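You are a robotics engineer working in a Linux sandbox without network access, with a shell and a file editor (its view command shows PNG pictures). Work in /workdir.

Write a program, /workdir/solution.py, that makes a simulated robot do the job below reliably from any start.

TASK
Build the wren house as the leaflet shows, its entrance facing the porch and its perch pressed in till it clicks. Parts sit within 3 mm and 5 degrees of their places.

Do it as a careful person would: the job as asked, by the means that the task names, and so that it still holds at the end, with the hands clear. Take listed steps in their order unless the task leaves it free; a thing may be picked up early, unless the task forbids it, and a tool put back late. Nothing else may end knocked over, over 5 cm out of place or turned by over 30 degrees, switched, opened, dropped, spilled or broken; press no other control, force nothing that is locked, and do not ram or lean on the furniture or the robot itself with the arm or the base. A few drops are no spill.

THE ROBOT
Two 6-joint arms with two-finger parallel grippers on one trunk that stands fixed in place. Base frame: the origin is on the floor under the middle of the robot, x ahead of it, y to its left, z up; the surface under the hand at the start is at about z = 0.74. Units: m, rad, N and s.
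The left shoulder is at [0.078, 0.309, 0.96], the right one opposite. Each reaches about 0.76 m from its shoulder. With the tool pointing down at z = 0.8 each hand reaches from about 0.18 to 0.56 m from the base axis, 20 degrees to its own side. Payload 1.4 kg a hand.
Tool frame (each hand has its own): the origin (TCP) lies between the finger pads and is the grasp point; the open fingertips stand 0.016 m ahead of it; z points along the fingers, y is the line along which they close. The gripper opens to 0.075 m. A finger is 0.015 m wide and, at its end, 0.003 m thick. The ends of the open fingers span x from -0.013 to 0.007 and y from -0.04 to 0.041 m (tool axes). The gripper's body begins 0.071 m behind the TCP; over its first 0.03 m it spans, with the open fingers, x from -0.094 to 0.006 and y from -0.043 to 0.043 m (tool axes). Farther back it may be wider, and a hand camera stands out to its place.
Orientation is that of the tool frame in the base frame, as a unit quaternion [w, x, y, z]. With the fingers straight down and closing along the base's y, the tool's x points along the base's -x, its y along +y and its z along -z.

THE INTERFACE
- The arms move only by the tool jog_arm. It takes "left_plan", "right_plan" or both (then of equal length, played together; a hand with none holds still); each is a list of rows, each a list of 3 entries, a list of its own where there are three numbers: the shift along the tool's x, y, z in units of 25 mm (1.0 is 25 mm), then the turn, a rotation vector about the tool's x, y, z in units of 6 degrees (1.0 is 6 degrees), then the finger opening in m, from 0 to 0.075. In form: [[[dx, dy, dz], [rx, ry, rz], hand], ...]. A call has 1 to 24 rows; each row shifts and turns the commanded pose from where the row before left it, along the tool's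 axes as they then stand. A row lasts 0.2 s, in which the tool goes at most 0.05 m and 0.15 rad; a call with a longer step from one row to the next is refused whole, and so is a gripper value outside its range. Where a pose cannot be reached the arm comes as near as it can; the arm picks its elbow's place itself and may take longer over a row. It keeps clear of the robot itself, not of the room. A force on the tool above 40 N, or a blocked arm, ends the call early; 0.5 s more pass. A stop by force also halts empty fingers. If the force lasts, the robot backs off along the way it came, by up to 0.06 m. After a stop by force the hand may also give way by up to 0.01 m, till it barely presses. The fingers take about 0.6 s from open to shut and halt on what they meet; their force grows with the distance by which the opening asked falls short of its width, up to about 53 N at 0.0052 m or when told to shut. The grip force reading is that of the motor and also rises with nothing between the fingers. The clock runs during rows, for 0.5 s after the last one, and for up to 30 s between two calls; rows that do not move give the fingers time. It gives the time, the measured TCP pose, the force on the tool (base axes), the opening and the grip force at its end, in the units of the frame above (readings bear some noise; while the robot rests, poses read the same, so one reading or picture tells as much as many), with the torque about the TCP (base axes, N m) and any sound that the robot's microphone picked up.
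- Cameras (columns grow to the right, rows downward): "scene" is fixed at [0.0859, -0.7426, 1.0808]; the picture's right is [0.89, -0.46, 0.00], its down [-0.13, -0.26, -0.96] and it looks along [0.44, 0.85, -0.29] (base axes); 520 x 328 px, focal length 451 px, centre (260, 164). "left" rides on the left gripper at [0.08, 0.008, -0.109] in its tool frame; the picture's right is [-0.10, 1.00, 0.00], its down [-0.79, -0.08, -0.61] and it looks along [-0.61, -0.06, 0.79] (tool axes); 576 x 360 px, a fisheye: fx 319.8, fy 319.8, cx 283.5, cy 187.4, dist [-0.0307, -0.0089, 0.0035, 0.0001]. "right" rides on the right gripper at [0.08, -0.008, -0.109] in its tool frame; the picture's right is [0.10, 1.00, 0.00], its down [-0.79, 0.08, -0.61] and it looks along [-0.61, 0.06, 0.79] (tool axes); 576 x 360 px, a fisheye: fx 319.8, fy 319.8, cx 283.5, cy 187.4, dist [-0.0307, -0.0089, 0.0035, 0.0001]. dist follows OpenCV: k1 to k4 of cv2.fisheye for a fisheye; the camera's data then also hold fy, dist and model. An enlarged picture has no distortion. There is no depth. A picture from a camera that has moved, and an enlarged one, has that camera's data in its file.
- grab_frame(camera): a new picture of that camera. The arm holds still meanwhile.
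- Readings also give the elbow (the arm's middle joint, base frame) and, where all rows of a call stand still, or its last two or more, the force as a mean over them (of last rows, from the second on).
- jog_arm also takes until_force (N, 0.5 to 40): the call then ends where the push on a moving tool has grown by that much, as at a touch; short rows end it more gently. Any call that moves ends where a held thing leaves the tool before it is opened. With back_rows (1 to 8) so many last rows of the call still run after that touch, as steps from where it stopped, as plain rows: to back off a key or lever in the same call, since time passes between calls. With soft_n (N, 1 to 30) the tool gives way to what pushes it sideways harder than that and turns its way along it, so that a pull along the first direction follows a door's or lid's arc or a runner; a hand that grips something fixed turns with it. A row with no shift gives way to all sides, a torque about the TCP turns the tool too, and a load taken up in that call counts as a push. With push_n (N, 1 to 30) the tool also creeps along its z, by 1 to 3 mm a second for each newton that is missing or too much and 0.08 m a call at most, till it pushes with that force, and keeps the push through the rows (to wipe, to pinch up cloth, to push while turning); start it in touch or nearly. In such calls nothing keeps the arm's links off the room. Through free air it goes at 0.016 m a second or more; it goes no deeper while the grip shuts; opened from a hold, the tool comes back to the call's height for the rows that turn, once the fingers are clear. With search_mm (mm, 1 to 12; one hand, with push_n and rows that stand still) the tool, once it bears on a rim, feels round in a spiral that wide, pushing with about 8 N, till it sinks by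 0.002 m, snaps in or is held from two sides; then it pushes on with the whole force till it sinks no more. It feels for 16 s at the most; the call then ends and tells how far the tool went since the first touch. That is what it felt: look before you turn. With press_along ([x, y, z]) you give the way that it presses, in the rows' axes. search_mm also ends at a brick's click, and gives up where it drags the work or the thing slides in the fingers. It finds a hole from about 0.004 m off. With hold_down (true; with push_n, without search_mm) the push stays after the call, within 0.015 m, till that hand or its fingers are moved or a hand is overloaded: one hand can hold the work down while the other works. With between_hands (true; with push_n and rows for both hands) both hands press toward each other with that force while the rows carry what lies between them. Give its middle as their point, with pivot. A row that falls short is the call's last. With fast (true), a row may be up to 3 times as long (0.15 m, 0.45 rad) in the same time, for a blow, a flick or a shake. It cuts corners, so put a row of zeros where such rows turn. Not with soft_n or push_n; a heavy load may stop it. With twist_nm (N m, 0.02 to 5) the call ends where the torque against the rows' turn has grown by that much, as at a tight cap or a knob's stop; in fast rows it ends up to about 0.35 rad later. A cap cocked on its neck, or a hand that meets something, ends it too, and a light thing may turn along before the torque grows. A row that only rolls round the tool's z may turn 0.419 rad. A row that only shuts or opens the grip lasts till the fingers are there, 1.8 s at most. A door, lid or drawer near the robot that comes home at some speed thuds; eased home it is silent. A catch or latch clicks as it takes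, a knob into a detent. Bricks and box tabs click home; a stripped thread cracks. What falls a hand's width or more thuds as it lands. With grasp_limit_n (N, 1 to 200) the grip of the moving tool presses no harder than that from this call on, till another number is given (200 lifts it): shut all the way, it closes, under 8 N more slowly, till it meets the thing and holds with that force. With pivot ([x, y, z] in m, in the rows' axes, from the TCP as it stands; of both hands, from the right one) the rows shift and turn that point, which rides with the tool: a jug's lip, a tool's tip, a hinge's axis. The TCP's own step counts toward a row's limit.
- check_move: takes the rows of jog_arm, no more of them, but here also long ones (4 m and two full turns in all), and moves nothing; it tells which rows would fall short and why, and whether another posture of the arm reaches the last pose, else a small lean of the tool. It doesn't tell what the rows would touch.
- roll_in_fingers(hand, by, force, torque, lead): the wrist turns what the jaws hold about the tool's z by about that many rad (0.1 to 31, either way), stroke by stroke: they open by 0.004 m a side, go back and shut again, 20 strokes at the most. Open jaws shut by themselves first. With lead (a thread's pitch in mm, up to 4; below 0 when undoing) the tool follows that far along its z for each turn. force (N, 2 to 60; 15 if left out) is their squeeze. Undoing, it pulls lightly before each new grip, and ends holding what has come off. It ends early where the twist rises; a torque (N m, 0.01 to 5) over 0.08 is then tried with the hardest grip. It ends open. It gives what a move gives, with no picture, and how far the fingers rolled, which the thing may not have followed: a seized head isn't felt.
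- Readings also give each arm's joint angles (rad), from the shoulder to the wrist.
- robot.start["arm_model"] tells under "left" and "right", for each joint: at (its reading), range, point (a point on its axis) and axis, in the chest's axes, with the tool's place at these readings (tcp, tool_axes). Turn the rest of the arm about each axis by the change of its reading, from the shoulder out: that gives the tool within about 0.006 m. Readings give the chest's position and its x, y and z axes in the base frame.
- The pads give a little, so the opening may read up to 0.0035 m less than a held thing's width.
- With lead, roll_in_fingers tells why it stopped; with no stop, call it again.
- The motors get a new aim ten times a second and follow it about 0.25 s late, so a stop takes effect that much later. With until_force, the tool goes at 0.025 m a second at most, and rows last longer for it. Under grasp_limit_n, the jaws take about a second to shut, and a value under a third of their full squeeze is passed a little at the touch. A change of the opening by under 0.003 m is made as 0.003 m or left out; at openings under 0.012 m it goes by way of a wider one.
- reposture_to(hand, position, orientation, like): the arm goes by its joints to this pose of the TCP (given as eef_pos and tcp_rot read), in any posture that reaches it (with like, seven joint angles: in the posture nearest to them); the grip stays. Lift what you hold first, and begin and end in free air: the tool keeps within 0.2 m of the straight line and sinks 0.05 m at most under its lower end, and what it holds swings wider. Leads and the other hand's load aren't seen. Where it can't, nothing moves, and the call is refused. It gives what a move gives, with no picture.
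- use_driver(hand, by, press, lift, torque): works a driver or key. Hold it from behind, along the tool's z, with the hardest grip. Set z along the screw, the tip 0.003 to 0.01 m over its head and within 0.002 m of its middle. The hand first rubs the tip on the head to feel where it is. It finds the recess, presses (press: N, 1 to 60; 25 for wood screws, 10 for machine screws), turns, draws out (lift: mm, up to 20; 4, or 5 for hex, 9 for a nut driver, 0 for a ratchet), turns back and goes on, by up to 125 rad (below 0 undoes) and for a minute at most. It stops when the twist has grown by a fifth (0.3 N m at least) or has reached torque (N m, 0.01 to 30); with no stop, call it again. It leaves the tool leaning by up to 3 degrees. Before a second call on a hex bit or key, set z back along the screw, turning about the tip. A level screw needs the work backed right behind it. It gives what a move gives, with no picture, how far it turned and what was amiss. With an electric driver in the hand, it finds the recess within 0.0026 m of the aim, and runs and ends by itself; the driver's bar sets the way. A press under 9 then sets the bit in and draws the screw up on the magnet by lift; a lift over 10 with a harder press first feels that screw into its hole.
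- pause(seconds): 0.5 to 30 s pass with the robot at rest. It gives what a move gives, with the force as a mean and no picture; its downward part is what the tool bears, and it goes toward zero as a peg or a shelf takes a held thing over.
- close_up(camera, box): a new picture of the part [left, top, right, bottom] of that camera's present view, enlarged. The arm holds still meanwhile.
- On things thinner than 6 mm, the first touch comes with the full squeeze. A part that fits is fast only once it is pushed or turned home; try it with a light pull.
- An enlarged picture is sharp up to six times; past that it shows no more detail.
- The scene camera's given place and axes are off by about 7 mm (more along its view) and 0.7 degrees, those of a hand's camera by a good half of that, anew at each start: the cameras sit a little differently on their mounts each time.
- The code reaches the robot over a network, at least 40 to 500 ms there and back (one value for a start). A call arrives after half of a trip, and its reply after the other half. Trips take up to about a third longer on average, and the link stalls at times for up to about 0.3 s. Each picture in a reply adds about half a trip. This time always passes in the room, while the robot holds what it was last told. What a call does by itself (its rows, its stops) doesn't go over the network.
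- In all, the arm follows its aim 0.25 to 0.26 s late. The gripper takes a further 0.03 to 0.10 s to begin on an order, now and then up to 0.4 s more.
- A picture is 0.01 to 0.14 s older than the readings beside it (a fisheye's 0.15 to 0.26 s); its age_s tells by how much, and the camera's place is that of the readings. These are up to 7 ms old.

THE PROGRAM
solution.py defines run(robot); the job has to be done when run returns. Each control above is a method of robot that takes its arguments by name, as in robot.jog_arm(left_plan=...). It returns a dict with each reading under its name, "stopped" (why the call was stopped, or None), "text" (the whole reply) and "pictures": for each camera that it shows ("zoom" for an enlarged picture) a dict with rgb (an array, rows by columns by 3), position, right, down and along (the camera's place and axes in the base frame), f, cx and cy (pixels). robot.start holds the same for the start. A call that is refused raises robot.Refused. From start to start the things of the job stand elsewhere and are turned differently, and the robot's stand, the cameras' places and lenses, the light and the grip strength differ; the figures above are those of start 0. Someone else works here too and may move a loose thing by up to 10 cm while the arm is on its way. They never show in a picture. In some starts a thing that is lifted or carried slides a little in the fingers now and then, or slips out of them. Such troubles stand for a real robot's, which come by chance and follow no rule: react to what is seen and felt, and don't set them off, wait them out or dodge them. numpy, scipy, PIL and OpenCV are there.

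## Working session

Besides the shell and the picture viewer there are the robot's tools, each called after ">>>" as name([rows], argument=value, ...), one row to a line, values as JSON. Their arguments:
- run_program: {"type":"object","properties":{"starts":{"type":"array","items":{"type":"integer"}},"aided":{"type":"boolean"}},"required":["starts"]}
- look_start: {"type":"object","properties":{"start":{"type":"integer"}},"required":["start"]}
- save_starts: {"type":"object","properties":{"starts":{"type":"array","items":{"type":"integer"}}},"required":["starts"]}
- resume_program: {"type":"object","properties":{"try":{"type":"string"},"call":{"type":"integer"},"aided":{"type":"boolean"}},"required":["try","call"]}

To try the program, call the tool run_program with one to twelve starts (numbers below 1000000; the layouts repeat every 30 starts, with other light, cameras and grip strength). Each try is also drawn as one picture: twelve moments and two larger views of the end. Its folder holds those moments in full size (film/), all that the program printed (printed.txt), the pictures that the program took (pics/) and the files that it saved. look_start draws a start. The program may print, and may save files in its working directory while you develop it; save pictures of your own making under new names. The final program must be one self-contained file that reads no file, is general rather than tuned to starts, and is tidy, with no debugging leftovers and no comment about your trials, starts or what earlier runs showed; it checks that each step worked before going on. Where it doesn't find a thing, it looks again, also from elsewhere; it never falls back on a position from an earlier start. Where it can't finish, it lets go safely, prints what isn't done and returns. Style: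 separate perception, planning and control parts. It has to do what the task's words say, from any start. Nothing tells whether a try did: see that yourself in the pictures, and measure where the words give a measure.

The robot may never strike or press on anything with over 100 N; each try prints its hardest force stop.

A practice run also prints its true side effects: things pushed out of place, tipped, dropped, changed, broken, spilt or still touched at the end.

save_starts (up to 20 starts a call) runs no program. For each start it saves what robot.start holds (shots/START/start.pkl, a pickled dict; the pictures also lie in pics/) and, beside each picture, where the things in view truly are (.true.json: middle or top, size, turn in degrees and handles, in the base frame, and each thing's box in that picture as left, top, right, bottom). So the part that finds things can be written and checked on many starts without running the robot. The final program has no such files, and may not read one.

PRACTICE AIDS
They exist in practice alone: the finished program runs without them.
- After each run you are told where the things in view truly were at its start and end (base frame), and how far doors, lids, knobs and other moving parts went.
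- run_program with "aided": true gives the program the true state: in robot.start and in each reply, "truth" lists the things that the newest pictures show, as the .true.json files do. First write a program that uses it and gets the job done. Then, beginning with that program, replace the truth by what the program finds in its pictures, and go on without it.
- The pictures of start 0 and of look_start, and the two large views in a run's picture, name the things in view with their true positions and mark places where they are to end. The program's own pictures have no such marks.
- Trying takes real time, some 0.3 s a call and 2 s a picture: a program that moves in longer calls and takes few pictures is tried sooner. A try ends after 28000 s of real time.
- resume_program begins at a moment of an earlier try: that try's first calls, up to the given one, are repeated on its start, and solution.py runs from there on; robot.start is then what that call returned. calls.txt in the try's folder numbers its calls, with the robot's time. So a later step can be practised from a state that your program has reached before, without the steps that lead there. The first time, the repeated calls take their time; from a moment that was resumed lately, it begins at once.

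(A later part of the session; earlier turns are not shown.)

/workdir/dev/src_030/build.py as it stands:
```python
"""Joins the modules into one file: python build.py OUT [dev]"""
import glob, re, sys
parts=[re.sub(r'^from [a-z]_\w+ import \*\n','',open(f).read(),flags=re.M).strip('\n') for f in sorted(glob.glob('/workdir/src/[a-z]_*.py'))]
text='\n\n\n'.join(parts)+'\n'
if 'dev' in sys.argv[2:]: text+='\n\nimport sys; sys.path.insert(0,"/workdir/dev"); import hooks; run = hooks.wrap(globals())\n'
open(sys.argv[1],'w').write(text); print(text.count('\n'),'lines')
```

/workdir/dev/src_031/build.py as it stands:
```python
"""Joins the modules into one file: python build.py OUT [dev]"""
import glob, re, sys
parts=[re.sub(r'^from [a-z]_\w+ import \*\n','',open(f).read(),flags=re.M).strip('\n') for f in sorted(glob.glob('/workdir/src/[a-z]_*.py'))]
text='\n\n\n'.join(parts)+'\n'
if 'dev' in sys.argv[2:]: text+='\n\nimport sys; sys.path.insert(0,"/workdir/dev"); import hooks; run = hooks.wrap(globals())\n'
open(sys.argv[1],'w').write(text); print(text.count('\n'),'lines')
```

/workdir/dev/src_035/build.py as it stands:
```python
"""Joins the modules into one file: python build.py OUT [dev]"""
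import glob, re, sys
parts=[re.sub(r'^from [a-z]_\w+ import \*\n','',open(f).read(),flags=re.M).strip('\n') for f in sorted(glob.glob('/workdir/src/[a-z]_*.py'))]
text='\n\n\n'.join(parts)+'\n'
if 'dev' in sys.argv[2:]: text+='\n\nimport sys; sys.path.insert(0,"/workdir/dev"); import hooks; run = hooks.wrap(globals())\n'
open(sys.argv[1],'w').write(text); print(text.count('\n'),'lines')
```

```bash
cd /workdir/src; cat g_control.py; cat ../dev/hooks.py; cat ../dev/mock2.py; cat ../dev/mock.py; cat ../dev/mkexp.sh; cat ../dev/resume_part.py
```

```text
from f_plan import *

# ======================================================================================================================
# Control: the arms, the fingers and the cameras
# ======================================================================================================================

OPEN, SHUT = 0.075, 0.0
FINGER_BOX = [118, 60, 458, 330]
FINGERTIPS = np.array([(0, -15, 16), (0, 15, 16)]) * MM


def read_pose(reply, hand):
    w, x, y, z = reply[hand + "_tcp_rot"]
    return pose(Rotation.from_quat([x, y, z, w]).as_matrix(), reply[hand + "_eef_pos"])


class Drive:
    """The lost motion in an arm's joints: friction holds a motor back from its command, and play a link from its
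    motor, whose angle is read."""

    FRICTION = np.radians([0.05, 0.17, 0.08, 0.23, 0.3, 0.22])
    PLAY = np.radians([0.15, 0.04, 0.01, 0.01, 0.04, 0.03])

    def __init__(self, reading):
        self.reading, self.drag, self.slack = reading, np.zeros(6), np.zeros(6)

    @property
    def angles(self):
        return self.reading - self.slack

    def steps(self, path):
        """The steps of the command that take the links along a path of angles."""
        steps, lost = np.diff(np.vstack([self.angles, path]), axis=0), self.drag + self.slack
        for step in steps:
            more = (np.sign(step) * (self.FRICTION + self.PLAY) - lost) * np.minimum(np.abs(step) / np.radians(0.04), 1)
            lost += more
            step += more
        return steps

    def note(self, reading, steps=()):
        """Takes in a reading and the steps that the command has made since the last one."""
        motions = np.zeros((len(steps) + 1, 6))
        for motion, step in zip(motions, steps):
            drag = np.clip(self.drag + step, -self.FRICTION, self.FRICTION)
            motion[:], self.drag = step - (drag - self.drag), drag
        surplus, shares = reading - self.reading - motions.sum(0), np.abs(motions) + 1e-9
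        for motion in motions + surplus * shares / shares.sum(0):
            self.slack = np.clip(self.slack + motion, -self.PLAY, self.PLAY)
        self.reading, self.drag = reading, np.clip(self.drag - surplus / 2, -self.FRICTION, self.FRICTION)


class Control:
    """Talks to the robot and passes its readings on to the scene. The poses that it is given are true ones."""

    def __init__(self, robot):
        self.robot, start = robot, robot.start
        self.mounts = {hand: inv(read_pose(start, hand)) @ camera_of(start["pictures"][hand]) for hand in HANDS}
        lenses = {hand: View(start["pictures"][hand], (0, 0), hand, None, OPEN) for hand in HANDS}
        self.scene = Scene({hand: Kinematics(start, hand) for hand in HANDS}, self.mounts, lenses)
        self.first_pictures = {hand: [start["pictures"][hand]] for hand in HANDS}
        self.casts, self.clicked = {}, False
        self.openings = {hand: float(np.clip(start[hand + "_finger_gap"], SHUT, OPEN)) for hand in HANDS}
        self.drives = {hand: Drive(self.scene.arms[hand].inverse(read_pose(start, hand))[0]) for hand in HANDS}
        self._note(start, {})

    def _note(self, reply, steps):
        self.reply = reply
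        self._listen(reply)
        for hand, drive in self.drives.items():
            drive.note(self.scene.arms[hand].inverse(read_pose(reply, hand))[0], steps.get(hand, ()))
            if reply.get("stopped"):
                drive.drag[:] = 0
            self.scene.arm_moved(hand, drive.angles)
            self.scene.gap[hand] = max(reply[hand + "_finger_gap"], 0.0)

    def _listen(self, reply):
        self.clicked = self.clicked or bool(re.search("heard:.*(snap|click)", reply.get("text", "")))

    def jog(self, commands, **options):
        """One call, which takes the command of each hand named from the first of its joint angles through the others."""
        plans = {}
        for hand, angles in commands.items():
            tools = self.scene.arms[hand].forward(angles)
            twists = np.array([twist_of(step) for step in inv(tools[:-1]) @ tools[1:]]).round(7)
            plans[hand + "_plan"] = [[(x[:3] / 0.025).tolist(), (x[3:] / np.radians(6)).tolist(), self.openings[hand]] for x in twists]
        try:
            reply = self.robot.jog_arm(**plans, **options)
        except self.robot.Refused as refusal:
            raise Setback(f"a move was refused: {refusal}")
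        self._note(reply, {} if reply["stopped"] else {hand: np.diff(angles, axis=0) for hand, angles in commands.items()})
        self._check_loads()
        return not reply["stopped"]

    def _play(self, hand, path, **options):
        """Takes an arm along a path of joint angles, one set for each row; tells whether it ran through."""
        drive = self.drives[hand]
        steps = drive.steps(path)
        return all(self.jog({hand: np.cumsum(np.vstack([drive.reading, steps[first:first + 24]]), axis=0)}, **options)
                   for first in range(0, len(steps), 24))

    def _check_loads(self):
        for hand in HANDS:
            load = self.scene.load(hand)
            if load is not None and self.openings[hand] == SHUT and self.scene.gap[hand] < 0.003:
                self.scene.drop(load)
                raise Setback(f"the {load.shape.name} slipped out of the fingers")

    def follow(self, hand, way):
        """Goes along a route, easing into and out of each of its legs."""
        arm, path = self.scene.arms[hand], []
        longest = np.array([0.03 if self.scene.load(hand) else 0.04, 0.13])
        for a, b in zip(way, way[1:]):
            tools = arm.forward(np.linspace(a, b, 13))
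            steps = np.array([twist_of(step) for step in inv(tools[:-1]) @ tools[1:]]).reshape(-1, 2, 3)
            rows = 12 * (np.linalg.norm(steps, axis=2) / longest).max()
            count = np.arange(1, int(np.ceil(rows)) + 3)
            shares = np.minimum(np.minimum(count, count[::-1]), 3)
            path += list(a + np.cumsum(shares)[:, None] / shares.sum() * (b - a))
        if not self._play(hand, path + path[-1:]):
            raise Setback(f"the {hand} arm was stopped on its way: {self.reply['stopped']}")

    def line(self, hand, tools, step):
        """Joint readings on straight lines through these poses of a tool, at most step apart."""
        now = self.scene.tool(hand)
        poses = []
        for T in tools:
            poses += list(between(now, T, int(max(travel(now, T) / step, apart(now, T)[1] / 6)) + 1))
            now = T
        if self.scene.margin(hand, np.array(poses)).min() < 0.3:
            raise Setback("a straight move is out of reach")
        return self.scene.angles(hand, np.array(poses))

    def move(self, hand, *tools, step=0.012, **options):
        """Goes straight to one pose after another; tells whether nothing stopped it."""
        path = list(self.line(hand, tools, step))
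        return self._play(hand, path + path[-1:], **options)

    def settle(self, hand, tool, miss, tolerance):
        """Goes straight to a pose and corrects till miss() is within the tolerance, or nearly so after some tries,
        or till the hand bears on something."""
        for count in range(10):
            if not self.move(hand, tool) or "out of reach" in self.reply["text"]:
                raise Setback(f"the {hand} hand does not get to where it should")
            if miss() < tolerance * (1 + count ** 2 / 30) or (count and np.linalg.norm(self.reply[hand + "_force"]) > 6):
                break

    def wipe(self, hand, tools, newtons):
        """Leads the fingertips through these poses while they bear down with that force."""
        arm, path = self.scene.arms[hand], self.line(hand, tools, 0.008)
        path = np.vstack([path[[0, 0, 0]], path, path[[-1, -1, -1]]])
        ramp = np.minimum(np.arange(len(path)), np.arange(len(path))[::-1]).clip(0, 3) / 3
        if not self._play(hand, [q + arm.give(q, FINGERTIPS.mean(0), (0, 0, -newtons * share)) for q, share in zip(path, ramp)]):
            raise Setback(f"the {hand} hand was stopped as it dragged: {self.reply['stopped']}")

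    def fingers(self, hand, opening):
        opening = float(min(opening, OPEN))
        if opening != self.openings[hand]:
            self.openings[hand] = opening
            self._play(hand, [self.scene.q[hand]])

    def box_round(self, hand, points):
        """The part of a hand's picture that shows these points, or None if that is most of it."""
        lens = self.scene.lenses[hand]
        pixels = lens.project(apply(inv(self.scene.tool(hand) @ self.scene.mounts[hand]), points))
        half = np.maximum((pixels.max(0) - pixels.min(0)).max() / 2 + 30, 90)
        if 2 * half > lens.size[1] - 20:
            return None
        middle = np.clip((pixels.max(0) + pixels.min(0)) / 2, half, lens.size - half)
        return [int(v) for v in np.r_[middle - half, middle + half]]

    def look(self, hand, box=None):
        """A view from a hand's camera, whole or of that box."""
        reply = self.robot.grab_frame(camera=hand) if box is None else self.robot.close_up(camera=hand, box=box)
        self._listen(reply)
        picture = reply["pictures"][hand if box is None else "zoom"]
        if len(self.first_pictures[hand]) < 4:
            self.first_pictures[hand].append(picture)
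            self.casts[hand] = colour_cast(self.first_pictures[hand])
        self.drives[hand].note(self.scene.arms[hand].inverse(camera_of(picture) @ inv(self.mounts[hand]))[0])
        self.scene.arm_moved(hand, self.drives[hand].angles)
        return View(picture, self.casts[hand], hand, self.scene.q[hand], self.scene.gap[hand])


class Squeeze:
    """Hands that push by the softness of their joints, each at a point of its tool's frame and in a direction."""

    def __init__(self, control, pushes):
        self.control, self.scene, self.pushes = control, control.scene, pushes
        self.starts = {hand: self.scene.tool(hand) for hand in pushes}
        self.commands = {hand: self.scene.q[hand] for hand in pushes}

    def _jog(self, commands):
        self.commands.update({hand: angles[-1] for hand, angles in commands.items()})
        if not self.control.jog(commands):
            self.commands = {hand: self.scene.q[hand] for hand in self.pushes}
            if not self.control.clicked:
                raise Setback(f"a push was stopped: {self.control.reply['stopped']}")

    def ground(self, hand):
        """How far a hand has gone in its direction."""
        point, direction = self.pushes[hand]
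        return (apply(self.scene.tool(hand), point) - apply(self.starts[hand], point)) @ direction

    def to(self, newtons):
        """Goes smoothly over to this force. A soft hand strays sideways as it gains ground, so each is led back to the
        line that it began on."""
        commands = {}
        for hand, (point, direction) in self.pushes.items():
            rest = self.scene.angles(hand, pose(None, self.ground(hand) * direction) @ self.starts[hand])
            command = rest + self.scene.arms[hand].give(rest, point, newtons * direction)
            commands[hand] = self.commands[hand] + np.outer([0, 0.25, 0.5, 0.75, 1, 1], command - self.commands[hand])
        self._jog(commands)

    def stir(self, hand, offsets):
        """Keeps up the force while one hand is led through these offsets, which begin and end with none."""
        angles = self.scene.angles(hand, np.array([pose(None, offset) @ self.scene.tool(hand) for offset in offsets]))
        angles += self.commands[hand] - angles[0]
        for first in range(0, len(angles) - 1, 24):
            self._jog({hand: angles[first:first + 25]})
"""Development hooks: log calls, draw fits."""
import sys,time,pickle,traceback,cv2,numpy as np,os
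def wrap(G):
    run0=G['run']; np.set_printoptions(precision=1,suppress=True,linewidth=220)
    def run(robot):
        out=sys.stdout; log=open('log.txt','w',buffering=1); sys.stdout=log; os.makedirs('v',exist_ok=True)
        S={'n':0,'b':None,'calls':0}; MM=1e-3
        def md(x): return np.r_[x[:3]*1e3,np.degrees(x[3:])]
        def nm(a):
            if isinstance(a,G['Thing']): return a.shape.name
            if isinstance(a,G['Shape']): return a.name
            if isinstance(a,str): return a
            if isinstance(a,G['Grip']): return 'grip%s'%md(G['twist_of'](a.tool))
            return ''
        def trace(cls,name):
            f=getattr(cls,name,None)
            if f is None: return
            def g(self,*a,**k):
                S['b']=self; print('%6.1f #%d %s %s'%(self.control.reply['time'],S['calls'],name.upper(),' '.join(nm(x) for x in a)))
                if name in('fetch','deliver','lay_floor','find') and G.get('STOP_AT') and G['STOP_AT'](name,a): raise KeyboardInterrupt
                return f(self,*a,**k)
            setattr(cls,name,g)
        for n,f in list(vars(G['Builder']).items()):
            if callable(f) and n in('survey','find','take','release','lay_down','regrip','hand_over','drag','set_aside','lay_floor','fetch','deliver','insert','press','push','check','watch','withdraw','finish'): trace(G['Builder'],n)
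        depth=G['Fitting'].depth
        def _depth(self):
            d=depth(self); print('   => depth %.1f of %.0f offsets'%(d,self.guided),(self.offsets()*1e3).ravel()); return d
        G['Fitting'].depth=_depth
        attach=G['Scene'].attach
        def _attach(self,part,place):
            print('   => placed',part.shape.name,min((md(G['twist_of'](G['inv'](self.where(self.house)@place@l)@self.where(part))) for l in G['LIKE_TURNS'][part.shape]),key=lambda x:abs(x).sum())); attach(self,part,place)
        G['Scene'].attach=_attach
        note=G['Control']._note
        def _note(self,r,steps):
            q0=dict(self.scene.q); note(self,r,steps); S['calls']+=1
            extra=[l for l in r['text'].split('\n') if not l.startswith(('left_','right_','time','chest','left joints','right joints'))]
            for h in G['HANDS']:
                if h in S.get('hands',()):
                    T=self.scene.tool(h); e=md(G['twist_of'](G['inv'](self.scene.tool(h,S['goal'][h]))@T))
                    print('       %s p%s lag%s F%s gap %.1f %s'%(h[0],T[:3,3]*1e3,e,np.array(r.get(h+'_mean force',r[h+'_force'])),self.scene.gap[h]*1e3,S.get('opt') or ''),(r['stopped'] or '')[:70],' / '.join(e for e in extra if not e.startswith('stopped')))
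        G['Control']._note=_note
        jog=G['Control'].jog
        def _jog(self,commands,**k):
            S['hands']=list(commands); S['opt']='U' if k else ''
            if len(commands)>1: S['goal']={h:self.scene.q[h] for h in commands}
            return jog(self,commands,**k)
        G['Control'].jog=_jog
        play=G['Control']._play
        def _play(self,hand,path,**k):
            S['goal']={hand:np.array(path[-1])}
            return play(self,hand,path,**k)
        G['Control']._play=_play
        weigh=G['Scene']._accept
        def _accept(self,hand,thing,fit):
            S['odd']=-1 if thing.missing else self._weigh(hand,thing,fit)[1]; return weigh(self,hand,thing,fit)
        G['Scene']._accept=_accept
        look=G['Control'].look
        def _look(self,hand,box=None):
            v=look(self,hand,box); v.cast=self.casts[hand]; v.gap=self.scene.gap[hand]; S['n']+=1; S['calls']+=1; v.n=S['n']; v.im=np.clip(v.rgb,0,255).astype(np.uint8).copy(); cv2.imwrite('v/%03d.jpg'%v.n,v.im[...,::-1]); return v
        G['Control'].look=_look
        def draw(f):
            for o in f.outlines:
                v=o.view; miss,w,_=o.match(f.pose,0); px=v.project(G['apply'](o.to_camera@f.pose,o.points))
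                for p,m,ww,c in zip(px,miss,w,o.crease):
                    ok=abs(m)<1.3 and ww>0.03
                    if ok or not c: cv2.circle(v.im,tuple(np.round(np.clip(p,-9e3,9e3)*16).astype(int).tolist()),12,(0,255,0) if ok else (255,0,255),-1,cv2.LINE_AA,4)
                cv2.imwrite('v/%03d.jpg'%v.n,v.im[...,::-1])
        fit0=G['Scene']._fit
        def _fit(self,*a,**k):
            f=fit0(self,*a,**k); S.setdefault('fits',[]).append(f); return f
        G['Scene']._fit=_fit
        def seen(name):
            f0=getattr(G['Scene'],name)
            def g(self,views,thing,*a,**k):
                root=self.root(thing); S['fits']=[]; h=views[0].hand; miss=root.missing
                if name=='sight' and miss: return None
                before=None if root.local is None else G['inv'](self.tool(h,views[0].q))@self.where(root)
                if os.path.exists('/workdir/dev/KEEP') and S['n']>10:
                    pickle.dump(dict(name=name,views=[{k:getattr(v,k) for k in('n','hand','q','cast','gap')} for v in views],state=dump(self),thing=self.things.index(thing)),open('v/%03d_%s_%d.pkl'%(views[0].n,name,self.things.index(thing)),'wb'))
                f=f0(self,views,thing,*a,**k); best=f or max(S['fits'],key=lambda f:f.merit,default=None)
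                d='' if f is None or before is None else md(G['twist_of'](G['inv'](before)@G['inv'](self.tool(h,views[0].q))@self.where(root)))
                if best is not None and (f or name=='sight'): draw(best)
                if best is not None and (best.count>25 or f): print('         v%03d%s %s %s %s %.2f/%d'%(f.outlines[0].view.n if f else views[0].n,(f.outlines[0].view if f else views[0]).hand[0],name,root.shape.name,'ok' if f else 'FAIL',best.share,best.count),d,'s%.0f'%S.get('odd',0) if f else '')
                return f
            setattr(G['Scene'],name,g)
        def dump(sc):
            return dict(errors=sc.errors,cov=sc.covariance,q=sc.q,gap=sc.gap,mounts=sc.mounts,things=[(t.on if not isinstance(t.on,G['Thing']) else sc.things.index(t.on),t.local,t.missing) for t in sc.things],fallen=[t.fallen for t in sc.things])
        for n in('sight','search','search_wide'): seen(n)
        ff=G['Scene'].find_fingers
        def find_fingers(self,v):
            m=self.mounts[v.hand]; r=ff(self,v); print('         v%03d fingers'%v.n,r,md(G['twist_of'](G['inv'](m)@self.mounts[v.hand]))); return r
        G['Scene'].find_fingers=find_fingers
        def say(*a,**k):
            print('!!',*a,**k); print(*a,file=out,**k)
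        G['print']=say
        def attempt(self,action,*a):
            try: action(*a)
            except G['Setback'] as e: self.setback=e; say(e); return False
            return True
        G['Builder'].attempt=attempt
        if os.path.exists('/workdir/dev/DROP'):
            import json
            conf=json.load(open('/workdir/dev/DROP')); rng=np.random.default_rng(abs(hash(os.path.basename(os.getcwd())))%2**32); done=set(); follow=G['Control'].follow
            def _follow(self,hand,way):
                load=self.scene.load(hand)
                if load is not None and id(load) not in done and self.scene.load(G['OTHER'][hand]) is None:
                    done.add(id(load))
                    if rng.random()<conf.get(load.shape.name,0):
                        u=rng.uniform(0.15,1)*(len(way)-1); k=int(u); follow(self,hand,np.vstack([way[:k+1],way[k]+(u-k)*(way[k+1]-way[k])]))
                        print('   => DROP',load.shape.name,self.scene.where(load)[:3,3]*1e3); self.fingers(hand,self.scene.gap[hand]+0.012); self._play(hand,[self.scene.q[hand]]*3); self.fingers(hand,0.0)
                follow(self,hand,way)
            G['Control'].follow=_follow
        pickle.dump(robot.start,open('start.pkl','wb'))
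        t0=time.process_time()
        try: run0(robot)
        except KeyboardInterrupt: pass
        except Exception: traceback.print_exc(file=log); print(traceback.format_exc()[-300:],file=out)
        if S['b']:
            sc=S['b'].scene; pickle.dump(dump(sc),open('end.pkl','wb'))
            print('errors',{h:np.degrees(sc.errors[h][:12]) for h in sc.errors},'cpu',time.process_time()-t0)
        sys.stdout=out
    return run
import sys
args=sys.argv[1:]; sys.argv=sys.argv[:1]
exec(open('mock.py').read())
def trace(name):
    f=getattr(Builder,name)
    def g(self,*a,**k):
        d=[]
        for x in a:
            if isinstance(x,Thing): d.append(x.shape.name+str((self.scene.where(x)[:3,3]*1e3).round()))
            if isinstance(x,Grip): d.append(x.hand+str(np.r_[twist_of(x.tool)[:3]*1e3,np.degrees(twist_of(x.tool)[3:])].round()))
        print('   ',name,*d); return f(self,*a,**k)
    setattr(Builder,name,g)
for n in ('take','lay_down','deliver','release'): trace(n)
for LAY in [int(a) for a in args]:
    m=Mock(LAY); t0=time.time(); b=Builder(m); b.build(); print(LAY,'left',[s.name for s in b.left_to_do()],'sim %.0f calls %d pics %d cpu %.0f'%(m.t,m.calls,m.pics,time.time()-t0),flush=True)
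"""Kinematic stand-in for the robot, to shake out slips in the program's logic (no vision, no contact)."""
from dbg import *
import h_job; from h_job import *
import study,t_plan
class Mock:
    class Refused(Exception): pass
    def __init__(s,lay):
        s.start=pickle.load(open(f'/workdir/shots/{lay}/start.pkl','rb')); s.T={h:read_pose(s.start,h) for h in HANDS}; s.gap={h:0.075 for h in HANDS}; s.t=0; s.calls=0; s.pics=0
        s.X={h:inv(s.T[h])@camera_of(s.start['pictures'][h]) for h in HANDS}; s.width=0.01; s.nudges=0
    def jog_arm(s,left_plan=None,right_plan=None,**k):
        for h,p in zip(HANDS,(left_plan,right_plan)):
            for d,w,g in p or []:
                assert len(p)<=24 and np.linalg.norm(d)<=2 and np.linalg.norm(w)*np.radians(6)<=0.15 and 0<=g<=0.075,(d,w,g)
                s.T[h]=s.T[h]@twist(np.r_[np.array(d)*0.025,np.array(w)*np.radians(6)]); s.gap[h]=g if g else (s.width if s.who==h else 0)
        s.t+=0.2*len(left_plan or right_plan)+0.8; s.calls+=1; s.nudges+=bool(left_plan and right_plan)
        r=dict(text='heard: snap' if s.nudges==4 else '',stopped=None,time=s.t)
        for h in HANDS:
            x,y,z,w=Rotation.from_matrix(s.T[h][:3,:3]).as_quat(); r.update({h+'_tcp_rot':[w,x,y,z],h+'_eef_pos':s.T[h][:3,3].tolist(),h+'_finger_gap':s.gap[h],h+'_force':[0,0,0]})
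        return r
    def grab_frame(s,camera):
        C=s.T[camera]@s.X[camera]; p=dict(s.start['pictures'][camera],right=C[:3,0],down=C[:3,1],along=C[:3,2],position=C[:3,3]); s.pics+=1
        return dict(pictures={camera:p,'zoom':p})
    def close_up(s,camera,box): return s.grab_frame(camera)
def stock(self,views):
    for a,b in zip(self.things,t_plan.scene_of(LAY).things): a.missing=False; self.covariance[a.rows,a.rows]=1e-6; a.local=b.local
Scene.take_stock=stock; Scene.find_fingers=lambda s,v:True; Scene.sight=lambda s,*a,**k:True
depth=Fitting.depth
Fitting.depth=lambda s: 5 if s.part.shape is PERCH else depth(s)
def attempt(self,action,*a):
    try: action(*a)
    except Setback as e: self.setback=e; print('  !!',e); return False
    return True
Builder.attempt=attempt
take=Builder.take
def take2(self,thing,grip): self.control.robot.width=grip.width; self.control.robot.who=grip.hand; return take(self,thing,grip)
Builder.take=take2
for LAY in [int(a) for a in sys.argv[1:]]:
    m=Mock(LAY); t0=time.time(); b=Builder(m); b.build(); print(LAY,'left',[s.name for s in b.left_to_do()],'sim %.0f calls %d pics %d cpu %.0f'%(m.t,m.calls,m.pics,time.time()-t0),flush=True)
#!/bin/bash
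# mkexp.sh EXPERIMENT_FILE : solution = sources + resume support + experiment + hooks
cd /workdir/src; python build.py /tmp/plain.py >/dev/null; python build.py /tmp/withdev.py dev >/dev/null
n=$(wc -l < /tmp/plain.py)
( cat /tmp/plain.py ../dev/resume_part.py $1; tail -n +$((n+1)) /tmp/withdev.py ) > ../solution.py


def restored(robot, run, n):
    """Dev: a Builder with the state saved before view n of a run."""
    import glob, pickle
    d = glob.glob('/workdir/runs/' + run + '*')[0]
    D = pickle.load(open(sorted(glob.glob(d + '/v/%03d_*.pkl' % n))[0], 'rb')); st = D['state']
    now, first = robot.start, pickle.load(open(d + '/start.pkl', 'rb'))
    class Proxy:
        start = first
        def __getattr__(self, k): return getattr(robot, k)
    b = Builder(Proxy()); sc, c = b.scene, b.control
    sc.errors, sc.covariance, sc.q, sc.mounts = st['errors'], st['cov'], st['q'], st['mounts']
    for t, (on, local, missing) in zip(sc.things, st['things']):
        t.on = sc.things[on] if isinstance(on, int) else on; t.local = local; t.missing = missing
    for f in sorted(glob.glob(d + '/v/*.pkl'))[::-1]:
        for v in pickle.load(open(f, 'rb'))['views']: c.casts.setdefault(v['hand'], v['cast'])
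        if len(c.casts) == 2: break
    for h in HANDS:
        c.first_pictures[h] = [None] * 4; c.drives[h] = Drive(sc.arms[h].inverse(read_pose(now, h))[0])
        c.openings[h] = SHUT if sc.load(h) or now[h + '_finger_gap'] < 0.002 else min(now[h + '_finger_gap'], OPEN)
    c._note(now, {}); b.surveys, b.sited = 1, True
    return b
```

```bash
cd /workdir/src; sed -n 296,365p f_plan.py; python build.py ../solution.py dev; cd ../dev; (timeout 550 python mock2.py 13 0 3 > /tmp/m1.txt 2>&1 & timeout 550 python mock2.py 2 4 6 > /tmp/m2.txt 2>&1; wait); grep -h -E "left \[|!!|Error|Traceback" /tmp/m1.txt /tmp/m2.txt
```

```text
        for socket in self.scene.sockets(thing):
            if np.linalg.norm((T - socket)[:3, 3]) < 0.025 and T[:3, :3] @ WAYS[thing.shape][0] @ socket[:3, :3] @ WAYS[thing.shape][0] > 0.9:
                return -socket[:3, :3] @ WAYS[thing.shape][0]
        return np.array([0, 0, 1.0])

    def viewpoints(self, hand, point):
        """Tool poses at which a hand's camera has a point before it, from different sides, the handiest first."""
        scene, load = self.scene, self.scene.load(hand)
        aims = np.array([pose(None, -apply(scene.mounts[hand], distance * unit((aside, -0.28, 1))))
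                         for distance in (0.28, 0.35, 0.43) for aside in (-0.35, 0, 0.35)])
        tools = np.concatenate([pose(None, point) @ turn("z", heading) @ DOWN @ turn("y", tilt) @ aims
                                for heading in range(0, 360, 20) for tilt in (-30, -15, 0, 15)])
        eyes = (tools @ scene.mounts[hand])[:, :3, 3] - point
        costs = self.strain(hand, tools) + travel(tools, scene.tool(hand)) + 3 * np.linalg.norm(eyes, axis=1)
        rows, (centres, radii) = np.isfinite(costs), self.other_arm(hand)
        room = self.room(hand, tools[rows], scene.gap[hand], scene.bodies(load), load, (centres, radii + 0.02))
        costs[rows] += np.where(room > self.ROUTE_ROOM + 0.002, 0, np.inf)
        chosen, sides = [], unit(eyes)
        for k, in cheapest(costs):
            if (sides[chosen] @ sides[k] < np.cos(np.radians(14))).all():
                chosen.append(k)
        return tools[chosen]

    def witnesses(self, hand, part):
        """Poses from which a free hand's camera tells how a part stands to the house, the most telling first."""
        scene, (way, _, leads) = self.scene, WAYS[part.shape]
        leads, across = np.array(leads) * MM, np.eye(3) - np.outer(way, way)
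        known = np.linalg.inv(doubt(2, 1.5)) + 0.3 * scene.promise(OTHER[hand], scene.tool(OTHER[hand]), part)

        def scatter(tool):
            covariance = np.linalg.inv(known + scene.promise(hand, tool, part))
            slopes = [across @ carry_over(pose(None, lead))[:3] for lead in leads]
            return np.sqrt(max(np.trace(J @ covariance @ J.T) for J in slopes))

        tools = self.viewpoints(hand, apply(scene.where(part), leads.mean(0)))[:30]
        return tools[np.argsort([scatter(tool) * (1 + 0.01 * k) for k, tool in enumerate(tools)])]

    # ---- taking and placing

    def picking(self, hand, shape, T, bodies):
        """For each like turn and grip, the cost of taking a part that lies at T."""
        grips = GRIPS[shape]
        tools = T @ LIKE_TURNS[shape][:, None] @ grips.tools
        return self.rate(hand, tools, LIFT @ tools, grips.openings, bodies) + grips.costs

    def placing(self, hand, part, places, tools, widths):
        """For each seat in these places and each of these grips, the cost of putting a part in."""
        house, (seats, hovers) = self.scene.where(self.scene.house), place_poses(part.shape, places)
        bodies = self.scene.bodies(part)
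        costs = self.rate(hand, house @ seats[:, None] @ tools, house @ hovers[:, None] @ tools, let_go(widths), bodies)
        return costs + (self.backing_costs(hand, house, bodies).min() if part.shape is PERCH else 0)

    def place_costs(self, part, place):
        """For each hand and grip, the cost of putting a part into a place."""
        grips = GRIPS[part.shape]
        return np.array([self.placing(hand, part, [place], grips.tools, grips.widths).min(0) for hand in HANDS])

    def seat(self, part, place):
        """The best seat in a place for a part as it is held, in the floor's frame, or None."""
        costs = self.placing(part.on, part, [place], inv(part.local)[None], self.scene.gap[part.on])
        return place_poses(part.shape, [place])[0][np.argmin(costs)] if costs.min() < 3 * FAILURE else None

    def errand(self, shape):
        """The loose part of that shape to take next (one that has fallen first), its place, and a grip: one that can
        put it in, if there is one, else one from which it can be taken anew, else None."""
        scene, places = self.scene, self.scene.free_places(shape)
        loose = [part for part in scene.parts if part.shape is shape and part.on is not scene.house and not part.missing]
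        takes = [np.array([self.picking(hand, shape, scene.where(part), scene.bodies(part)) for hand in HANDS]) for part in loose]
        puts = [self.place_costs(loose[0], place) for place in places]
        table = np.array([[min((take + put[:, None]).min(), take.min() + put.min() + DETOUR, 99) for put in puts] for take in takes])
2699 lines
13 left [] sim 428 calls 227 pics 93 cpu 32
0 left [] sim 478 calls 254 pics 98 cpu 33
3 left [] sim 466 calls 254 pics 95 cpu 20
2 left [] sim 420 calls 227 pics 90 cpu 40
4 left [] sim 470 calls 250 pics 98 cpu 23
6 left [] sim 436 calls 239 pics 98 cpu 20
```

```bash
cd /workdir/src; cat d_scene.py
```

```text
from c_vision import *
from e_reach import *

# ======================================================================================================================
# Perception: where the things and the hands truly are
# ======================================================================================================================


SLIPS = [shift(z=11 + slid) @ turn("y", turned) @ shift(z=-11) for slid in (0, 8) for turned in (-10, 10, -24, 24)]


class Thing:
    """A thing of the job. local is its pose in the frame of what it is on: None, another thing, or a hand's name.

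    A missing thing is no longer at that pose, or has not been found yet; a fallen one may lie in any way.
    """

    def __init__(self, shape, on=None, local=None):
        self.shape, self.on, self.local, self.rows = shape, on, local, None
        self.missing, self.fallen = local is None, False

    @property
    def held(self):
        return self.on in HANDS


class Scene:
    """One Kalman filter for the errors of both arms' readings and for the poses of the things.

    An arm's error has five parts: joint offsets, sag under the arm's weight, a small wander that is forgotten as
    the arm moves on, a shift of its base, and a twist of its tool.
    """

    OFFSET, SAG, WANDER, BASE, TOOL = slice(0, 6), slice(6, 12), slice(12, 18), slice(18, 21), slice(21, 27)
    USUAL_SAG = np.radians([0, 0.1, 0.15, 1.0, 1.0, 0])
    ARM_DOUBT = np.r_[np.radians([1.5, 1.5, 1.5, 2.5, 2.5, 2.5]), np.radians([0, 0.15, 0.2, 0.6, 0.6, 0]),
                      np.radians([0.06, 0.06, 0.08, 0.15, 0.15, 0.15]), np.array([2, 2, 4]) * MM,
                      np.array([1.5, 1.5, 1.5]) * MM, np.radians([0.4, 0.4, 0.4])]
    SIGHT_DOUBT = doubt(0.15, 0.08)
    SURPRISE = 40.0

    def __init__(self, arms, mounts, lenses):
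        self.arms, self.mounts, self.lenses = arms, dict(mounts), lenses
        self.house, self.rack, self.tray, self.leaflet = (Thing(shape) for shape in (FLOOR, RACK, TRAY, LEAFLET))
        self.parts = [Thing(shape, self.rack, slot) for shape, slot in RACK_SLOTS]
        self.parts += [Thing(shape) for shape in (PANEL, PANEL, BEAM, PERCH)]
        self.things = [self.house, self.rack, self.tray, self.leaflet] + self.parts
        self.things += [Thing(BLOCK, self.tray, BLOCK_SPOT), Thing(BORDER, self.tray, SAME)]
        size = len(self.ARM_DOUBT)
        self.arm_rows = {hand: np.arange(size) + k * size for k, hand in enumerate(HANDS)}
        for k, thing in enumerate(self.things):
            thing.rows = np.arange(6) + 2 * size + 6 * k
        self.covariance = np.diag(np.r_[self.ARM_DOUBT, self.ARM_DOUBT, np.ones(6 * len(self.things))] ** 2)
        self.errors = {hand: np.zeros(size) for hand in HANDS}
        for errors in self.errors.values():
            errors[self.SAG] = self.USUAL_SAG
        self.q, self.gap = {}, {}

    # ---- the arms

    def bias(self, hand, q):
        e = self.errors[hand]
        return e[self.OFFSET] + e[self.WANDER] + e[self.SAG] * self.arms[hand].sag(q)

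    def tool(self, hand, q=None):
        """The true pose of a tool when its joints read q."""
        q, e = self.q[hand] if q is None else q, self.errors[hand]
        return pose(None, e[self.BASE]) @ self.arms[hand].forward(q + self.bias(hand, q)) @ twist(e[self.TOOL])

    def posture(self, hand, tools):
        e = self.errors[hand]
        return self.arms[hand].inverse(pose(None, -e[self.BASE]) @ tools @ inv(twist(e[self.TOOL])))

    def angles(self, hand, tools):
        """The readings at which a tool truly has these poses."""
        true = self.posture(hand, tools)[0]
        return true - self.bias(hand, true - self.bias(hand, true))

    def margin(self, hand, tools):
        """About how many degrees these poses of a tool leave to the ends of its arm's joints."""
        arm, (true, bend) = self.arms[hand], self.posture(hand, tools)
        read = true - self.bias(hand, Kinematics.WORKING)
        return np.degrees(np.min([arm.margin(read), arm.margin(true) + 0.03, bend], axis=0))

    def arm_moved(self, hand, q):
        if hand in self.q:
            kept = np.exp(-np.linalg.norm(q - self.q[hand]) / 0.4)
            rows = self.arm_rows[hand][self.WANDER]
            self.errors[hand][self.WANDER] *= kept
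            self.covariance[rows] *= kept
            self.covariance[:, rows] *= kept
            self.covariance[rows, rows] += (1 - kept ** 2) * self.ARM_DOUBT[self.WANDER] ** 2
        self.q[hand] = q

    def _tool_slopes(self, hand):
        """How the twist of a tool changes with each of its arm's errors."""
        q, arm = self.q[hand], self.arms[hand]
        true = q + self.bias(hand, q)
        T = arm.forward(true)
        joints = np.array([twist_of(D) for D in inv(T) @ arm.forward(true + 1e-6 * np.eye(6))]).T / 1e-6
        return np.c_[joints, joints * arm.sag(q), joints, np.r_[T[:3, :3].T, np.zeros((3, 3))], np.eye(6)]

    def place_views(self, views):
        for view in views:
            view.tool = self.tool(view.hand, view.q)
            view.camera = view.tool @ self.mounts[view.hand]

    def find_fingers(self, view):
        """Measures how a camera sits on its hand from a picture of the open fingers; tells whether that worked."""
        group, given = [(view.fingers, SAME)], inv(self.mounts[view.hand])
        view.camera, view.tool = SAME, None
        fit = Fit([view], group, align_by_colour(view, group, given, 5.5), doubt(8, 0.4), reach=24, prior=given)
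        if fit.share > 0.75:
            self.mounts[view.hand] = inv(fit.pose)
        return fit.share > 0.75

    # ---- the things

    def where(self, thing):
        if thing.on is None or thing.local is None:
            return thing.local
        frame = self.tool(thing.on) if thing.held else self.where(thing.on)
        return None if frame is None else frame @ thing.local

    def load(self, hand):
        return next((thing for thing in self.things if thing.on == hand), None)

    def root(self, thing):
        return thing.on if isinstance(thing.on, Thing) else thing

    def group(self, thing):
        return [(thing.shape, SAME)] + [(other.shape, other.local) for other in self.things if other.on is thing]

    def bodies(self, *but):
        """(shape, pose) of all things whose place is known, but for these and what is on them."""
        found = [(thing.shape, self.where(thing)) for thing in self.things
                 if not any(other is thing or other is thing.on for other in but if other is not None)]
        return [(shape, T) for shape, T in found if T is not None]

    def put(self, thing, on, T, covariance):
        """Gives a thing a new pose T in the base frame and forgets how it was tied to other estimates."""
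        thing.on, thing.local, thing.missing = on, SAME, False
        thing.local = inv(self.where(thing)) @ T
        self.covariance[thing.rows] = 0
        self.covariance[:, thing.rows] = 0
        self.covariance[np.ix_(thing.rows, thing.rows)] = covariance

    def attach(self, part, place):
        part.on, part.local = self.house, place

    def lose(self, thing):
        if thing.local is not None:
            self.put(thing, None, self.where(thing), doubt(50, 30))
        thing.missing = True

    def drop(self, thing):
        """A thing has fallen out of a hand; till it is found it is taken to lie straight below."""
        T = self.where(thing)
        fall = apply(T, thing.shape.skin)[:, 2].min() - self.support(T[:3, 3]) * MM
        self.put(thing, None, pose(None, (0, 0, -max(fall, 0))) @ T, doubt(50, 30))
        thing.missing = thing.fallen = True

    def grasp(self, thing, hand, grip):
        """The fingers have shut on a thing, with the tool near the pose grip in its frame, and squared it between them."""
        off = twist_of(inv(self.tool(hand)) @ self.where(thing) @ grip) * [1, 0, 1, 0, 1, 0]
        self.put(thing, hand, self.tool(hand) @ twist(off) @ inv(grip), np.zeros((6, 6)))
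        self.loosen_load(hand, 1.2, 0.7)
        thing.fallen = False

    def loosen_house(self, mm):
        """Allows for the house's having been pushed by about so many mm."""
        self.covariance[np.ix_(self.house.rows, self.house.rows)] += doubt((mm, mm, 0), (0, 0, mm / 2))

    def loosen_load(self, hand, mm, across=0.1):
        """Allows for a load's having slid and turned between the pads by about so many mm, and a little across them."""
        load = self.load(hand)
        C = carry_over(load.local)
        self.covariance[np.ix_(load.rows, load.rows)] += C @ doubt((mm, across, mm), (across, 1.7 * mm, across)) @ C.T

    def _sight_slopes(self, hand, thing):
        """How a thing's twist, as a hand's camera sees it, changes with each number in the filter."""
        H = np.zeros((6, len(self.covariance)))
        H[:, thing.rows] = np.eye(6)
        T = self.where(thing)
        for arm, sign in ((hand, -1), (thing.on, 1)):
            if arm in HANDS:
                H[:, self.arm_rows[arm]] += sign * carry_over(inv(self.tool(arm)) @ T) @ self._tool_slopes(arm)
        return H

    def sight_doubt(self, hand, thing):
        H = self._sight_slopes(hand, thing)
        return H @ self.covariance @ H.T + self.SIGHT_DOUBT

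    def _weigh(self, hand, thing, fit):
        """The twist from a thing's expected pose to its likeliest one after a fit, and how surprising that is."""
        stiffness = np.linalg.inv(self.sight_doubt(hand, thing))
        seen = twist_of(inv(self.where(thing)) @ fit.pose)
        x = np.linalg.solve(stiffness + fit.information, fit.information @ seen + fit.pull)
        return x, x @ stiffness @ x + (x - seen) @ fit.information @ (x - seen) - 2 * fit.pull @ (x - seen)

    def _update(self, hand, thing, fit):
        H, stiffness = self._sight_slopes(hand, thing), np.linalg.inv(self.sight_doubt(hand, thing))
        gain = self.covariance @ H.T @ stiffness
        change = gain @ self._weigh(hand, thing, fit)[0]
        self.covariance -= gain @ (np.linalg.inv(stiffness) - np.linalg.inv(stiffness + fit.information)) @ gain.T
        self.covariance = (self.covariance + self.covariance.T) / 2
        for arm in HANDS:
            self.errors[arm] += change[self.arm_rows[arm]]
        for other in self.things:
            if other.local is not None and self.root(other) is other:
                other.local = other.local @ twist(change[other.rows])

    def _accept(self, hand, thing, fit):
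        """Takes a fit into the filter: as the thing where it was, else as lying elsewhere, else as at any angle."""
        if not thing.missing and self._weigh(hand, thing, fit)[1] < self.SURPRISE:
            return self._update(hand, thing, fit)
        T = None if thing.held else self.resting_pose(thing, fit.pose)
        if T is not None:
            self.put(thing, None, T, level_doubt(T, (30, 30, 0.3), (0.15, 0.15, 15)))
        if T is None or self._weigh(hand, thing, fit)[1] > self.SURPRISE:
            self.put(thing, thing.on, fit.pose, doubt(10, 6))
        self._update(hand, thing, fit)

    def support(self, point):
        """The height in mm of what lies under a point: the house's floor, the tray, the rack or the bench."""
        for thing in (self.house, self.tray, self.rack):
            if thing.local is not None and not thing.held:
                local = apply(inv(thing.local), np.r_[point[:2], thing.local[2, 3]])
                tops = [c[:, 2].max() for c in thing.shape.corners if ((local > c.min(0)) & (local < c.max(0)))[:2].all()]
                if tops:
                    return BENCH + (RESTS[thing.shape][0][2, 3] + max(tops)) / MM
        return TRAY_TOP if self.tray.local is None else BENCH

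    def free_places(self, shape):
        taken = [part.local[:3, 3] for part in self.parts if part.on is self.house and part.shape is shape]
        return [place for place in PLACES[shape] if not any(np.allclose(place[:3, 3], spot) for spot in taken)]

    def sockets(self, thing):
        """The poses in which a part could sit in the rack, in its block or in the house."""
        if thing not in self.parts:
            return []
        filled = [part.local for part in self.parts if part.on is self.rack]
        sockets = [(self.house, place) for place in self.free_places(thing.shape)]
        sockets += [(self.rack, slot) for shape, slot in RACK_SLOTS if shape is thing.shape and not any(slot is T for T in filled)]
        sockets += [(self.tray, BLOCK_SPOT @ IN_BLOCK)] * (thing.shape is PERCH)
        return [self.where(base) @ T for base, T in sockets if not base.missing]

    def resting_pose(self, thing, T):
        """The pose near T in which a thing would sit in a socket or lie squarely on what is under it, if there is one."""
        for socket in self.sockets(thing):
            if max(apart(socket, T)) < 5:
                return socket
        for rest in RESTS[thing.shape]:
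            up = T[:3, :3] @ rest[2, :3]
            if thing.shape is PERCH:
                up = np.cross(T[:3, 0], np.cross((0, 0, 1), T[:3, 0]))
            if up[2] > np.cos(np.radians(10)):
                height = self.support(apply(T, thing.shape.middle)) if thing in self.parts else BENCH
                return pose(rot(np.cross(up, [0, 0, 1])) @ T[:3, :3], np.r_[T[:2, 3], rest[2, 3] + height * MM])
        return None

    def _fit(self, views, thing, guess, covariance):
        lever = thing.shape.radius * np.sqrt(np.trace(covariance[3:, 3:]))
        pixels = np.sqrt(np.trace(covariance[:3, :3]) + lever ** 2) * views[0].f[0] / np.linalg.norm(
            apply(guess, thing.shape.middle) - views[0].camera[:3, 3])
        return Fit(views, self.group(thing), guess, covariance, self.blinds(views[0].hand, thing), np.clip(2 * pixels, 7, 24))

    def blinds(self, hand, thing):
        """The bodies that may hide a thing from a hand's camera, but for that hand itself."""
        other = OTHER[hand]
        tool, (_, joints, axes) = self.tool(other), self.arms[other].links(self.q[other] + self.bias(other, self.q[other]))
        return self.bodies(thing) + [(hand_shape(round(self.gap[other], 3)), tool), (WRIST, tool), (FOREARM, pose(axes[1], joints[2]))]

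    def promise(self, hand, tool, part):
        """The information on a part's pose against the house that a hand's camera would give from a tool pose."""
        lens = self.lenses[hand]
        lens.tool, lens.camera, lens.fingers = tool, tool @ self.mounts[hand], hand_shape(round(self.gap[hand], 3))
        of_part, of_house = (np.linalg.inv(Outline(lens, self.group(thing), self.where(thing), self.blinds(hand, thing)).promise()
                                           + np.linalg.inv(doubt(20, 20))) for thing in (part, self.house))
        C = carry_over(inv(self.where(self.house)) @ self.where(part))
        return np.linalg.inv(of_part + C @ of_house @ C.T + self.SIGHT_DOUBT)

    def _begin(self, views):
        self.arm_moved(views[0].hand, views[0].q)
        self.place_views(views)

    def sight(self, views, thing, twins=False):
        """Measures a thing near where it is expected, in views from one camera pose. Gives the fit, or None.

        A held board that is seen edge-on would fit in many poses, so such a view may only refine the expected one.
        """
        thing = self.root(thing)
        if thing.missing:
            return None
        self._begin(views)
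        hand, expected = views[0].hand, self.where(thing)
        slack = doubt(1.5, 1) if thing.held else level_doubt(expected, (2, 2, 0.3), (0.2, 0.2, 1.5))
        covariance = self.sight_doubt(hand, thing) + slack
        eye = unit(apply(inv(expected), views[0].camera[:3, 3]) - thing.shape.middle)
        edge_on = thing.held and thing.shape in BOARDS and abs(eye[1]) < 0.15
        guesses = [expected] + (twin_poses(thing.shape, expected) if twins else [])
        fit = best_fit(self._fit(views, thing, guess, covariance) for guess in guesses)
        if fit.share < 0.75 and not edge_on:
            guesses = [align_by_colour(views[0], self.group(thing), expected, 12, self.blinds(hand, thing))]
            guesses += [self.tool(thing.on) @ slip @ thing.local for slip in SLIPS if thing.held and fit.share < 0.6]
            other = best_fit(self._fit(views, thing, guess, covariance + doubt(3, 3)) for guess in guesses)
            fit = best_fit([fit, other]) if other.share > fit.share + 0.1 else fit
        vague = np.trace(covariance[:3, :3]) > (6 * MM) ** 2 and not thing.held
        oddness = 1 if vague else np.clip(self._weigh(hand, thing, fit)[1] / 15 - 1, 0, 1)
        if fit.share < 0.45 + oddness * (0.15 if fit.count > 150 else 0.3) or fit.count < 25 + 20 * oddness:
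            return None
        if edge_on and (oddness > 0 or apart(expected, fit.pose)[0] > 6):
            return None
        self._accept(hand, thing, fit)
        return fit

    def lookalikes(self, thing):
        """The bodies that could be taken for a thing by their colour."""
        colours = ("wood", "orange") if thing.shape is PERCH else (self.group(thing)[-1 if thing is self.rack else 0][0].main_colour,)
        return [(shape, T) for shape, T in self.bodies(thing) if shape.main_colour in colours or shape is LEAFLET]

    def _lying(self, view, thing, rests, tilt):
        """The best good fit of a thing anywhere in a view, lying in one of these ways or tilted by about so many
        degrees from it; or None."""
        group, known = self.group(thing), self.lookalikes(thing)
        anchor, S = group[-1] if thing is self.rack else group[0]
        step, rated, masked = anchor.radius / 10, [], view.covered(known)
        for rest in rests:
            rest = shift(z=BENCH if thing in (self.house, self.rack) else TRAY_TOP - 3) @ rest
            middle = apply(rest @ S, anchor.middle)
            spots = coloured_spots(view, anchor.main_colour, middle[2], step, masked)
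            if anchor is PERCH:
                spots = spots[cdist(spots, [near.local[:2, 3] for near in (thing, self.tray) if near.local is not None]).min(1) < 0.25]
            if len(spots) > 12:
                headings = np.arange(0, 180 if thing.shape in (FLOOR, PANEL, BEAM) and abs(rest[2, 2]) > 0.99 else 360, 12)
                rated += rate_poses([view], group, pose(None, -middle * [1, 1, 0]) @ rest, spots, headings, step,
                                    [body for body in known if body[0] is not BORDER])
        fits = [self._fit([view], thing, T, level_doubt(T, (1.5 * step / MM, 1.5 * step / MM, 4 + tilt), (tilt, tilt, 8)))
                for T in likeliest(rated, step, min((6 if anchor is PERCH else 3) * len(rests), 14))]
        fit = best_fit(fit for fit in fits if view.filling(anchor, fit.pose @ S, masked) > 0.35)
        if fit is None or fit.share < 0.4:
            return None
        fit = best_fit([fit] + [self._fit([view], thing, T, level_doubt(T, 6, (tilt, tilt, 4))) for T in twin_poses(thing.shape, fit.pose)])
        contour = (~Outline(view, group, fit.pose, whole=True).crease).sum()
        if fit.share < 0.65 or fit.count < 0.45 * contour:
            return None
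        return self._ring_side(view, thing, fit) if thing.shape is ENTRANCE else fit

    def _ring_side(self, view, gable, fit):
        """Of a fit of the entrance gable and its half turn, the one with the brass ring on the right face; None if the
        view does not show that."""
        eye = unit(apply(inv(fit.pose), view.camera[:3, 3]) - RING)
        ring = apply(fit.pose, RING + spin(1, np.arange(24) * np.pi / 12) @ np.array([17.5, 6 * np.sign(eye[1]), 0]) * MM)
        ring = ring[view.shows(ring, self.blinds(view.hand, gable))]
        if abs(eye[1]) < 0.3 or len(ring) < 8:
            return None
        bare = sample(view.likeness("red"), view.project(apply(inv(view.camera), ring))[None]).mean() > 0.4
        return fit if bare == (eye[1] > 0) else self._fit([view], gable, fit.pose @ HALF_TURN[1], doubt(2, 1.5))

    def _seated(self, view, thing, socket):
        """The fit of a part in one of its sockets, if that is a good one; else None.

        The perch is hard to tell from its block, but the block shows a dark hole without it.
        """
        fit = self._fit([view], thing, socket, doubt(2, 1.5))
        if thing.shape is not PERCH or socket[2, 0] > -0.9:
            return fit if fit.share > 0.75 and fit.count > 40 else None
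        top = apply(socket, np.mgrid[0:1, -12:13:3, -12:13:3].reshape(3, -1).T * MM)
        light = sample(view.rgb, view.project(apply(inv(view.camera), top))[None])[0].max(1)
        return fit if view.shows(top, self.bodies(thing)).all() and light.min() > 0.4 * np.median(light) and fit.share > 0.5 else None

    def search(self, views, thing, sockets=()):
        """Looks for a thing in each of the views: in these sockets, then all over. Gives the best fit, or None."""
        self.place_views(views)
        ways = [(RESTS[thing.shape], 2), (leanings(thing.shape), 12)] if thing.fallen else [(RESTS[thing.shape][:1], 2)]
        fit = (best_fit(self._seated(view, thing, socket) for view in views for socket in sockets)
               or best_fit(self._lying(view, thing, *way) for view in views for way in ways))
        if fit is not None:
            self._begin([fit.outlines[0].view])
            self._accept(fit.outlines[0].view.hand, thing, fit)
        return fit

    def search_wide(self, views, thing, middle, spread, headings, step):
        """Looks for the tray or the leaflet round a spot, in views from several poses, none of which may show all of it."""
        self.place_views(views)
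        spots = middle + np.mgrid[-spread:spread:step, -spread:spread:step].reshape(2, -1).T
        rated = rate_poses(views, [(thing.shape, SAME)], shift(z=BENCH) @ RESTS[thing.shape][0], spots,
                           range(*headings, 6), step, self.bodies(thing))
        fits = [Fit(views, self.group(thing), G, level_doubt(G, (15, 15, 1), (0.3, 0.3, 5)), self.bodies(thing), reach=24)
                for T in likeliest(rated, step, 3) for G in [T] + twin_poses(thing.shape, T)]
        fit = max(fits, key=lambda f: f.count, default=None)
        if fit is None or fit.share < 0.3 or fit.count < 30:
            return None
        self.put(thing, None, fit.pose, level_doubt(fit.pose, (3, 3, 0.5), (0.2, 0.2, 1)))
        return fit

    def take_stock(self, views):
        """Finds all the things in views from several poses: first those that show how the arms err."""
        present, roof = dict(self.q), [part for part in self.parts if part.shape in (PANEL, BEAM)]
        left, right = ([view for view in views if view.hand == hand] for hand in HANDS)

        def measure(thing, first):
            fit = self.search(first, thing) if thing.missing else None
            for view in first + [view for view in views if view not in first]:
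                if fit is None or view is not fit.outlines[0].view:
                    self.sight([view], thing)

        measure(self.house, right + left)
        measure(self.rack, left)
        for part in roof:
            measure(part, right)
        spots = [part.local[:2, 3] for part in roof if not part.missing]
        if spots and self.tray.missing:
            self.search_wide(right, self.tray, np.mean(spots, axis=0), 0.12, (0, 180), 0.012)
        if self.leaflet.missing:
            self.search_wide(views, self.leaflet, np.array([0.66, 0.05]), 0.26, (-120, -59), 0.02)
        if not self.tray.missing:
            measure(self.tray, right)
            perch = self.parts[-1]
            if perch.missing:
                self.search(right, perch, self.sockets(perch)[-1:])
        for hand, q in present.items():
            self.arm_moved(hand, q)


def best_fit(fits):
    return max((fit for fit in fits if fit is not None), key=lambda fit: fit.merit, default=None)


def level_doubt(T, mm, degrees):
    """doubt, with the figures given along the base's axes, for a thing at T."""
    turned = np.kron(np.eye(2), T[:3, :3].T)
    return turned @ doubt(mm, degrees) @ turned.T


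def twin_poses(shape, T):
    """The poses in which a lying shape looks much, but not quite, as at T."""
    if shape is WALL:
        return [T @ shift(z=45) @ turn("y", a) @ shift(z=-45) for a in (90, 180, 270)]
    middle = pose(None, shape.middle)
    turns = {FLOOR: (90, 180, 270), PANEL: (180,), PERCH: (180,), TRAY: (180,)}.get(shape, ()) * int(abs(T[2, 0]) < 0.9)
    return [T @ middle @ turn("z", a) @ inv(middle) for a in turns]
```

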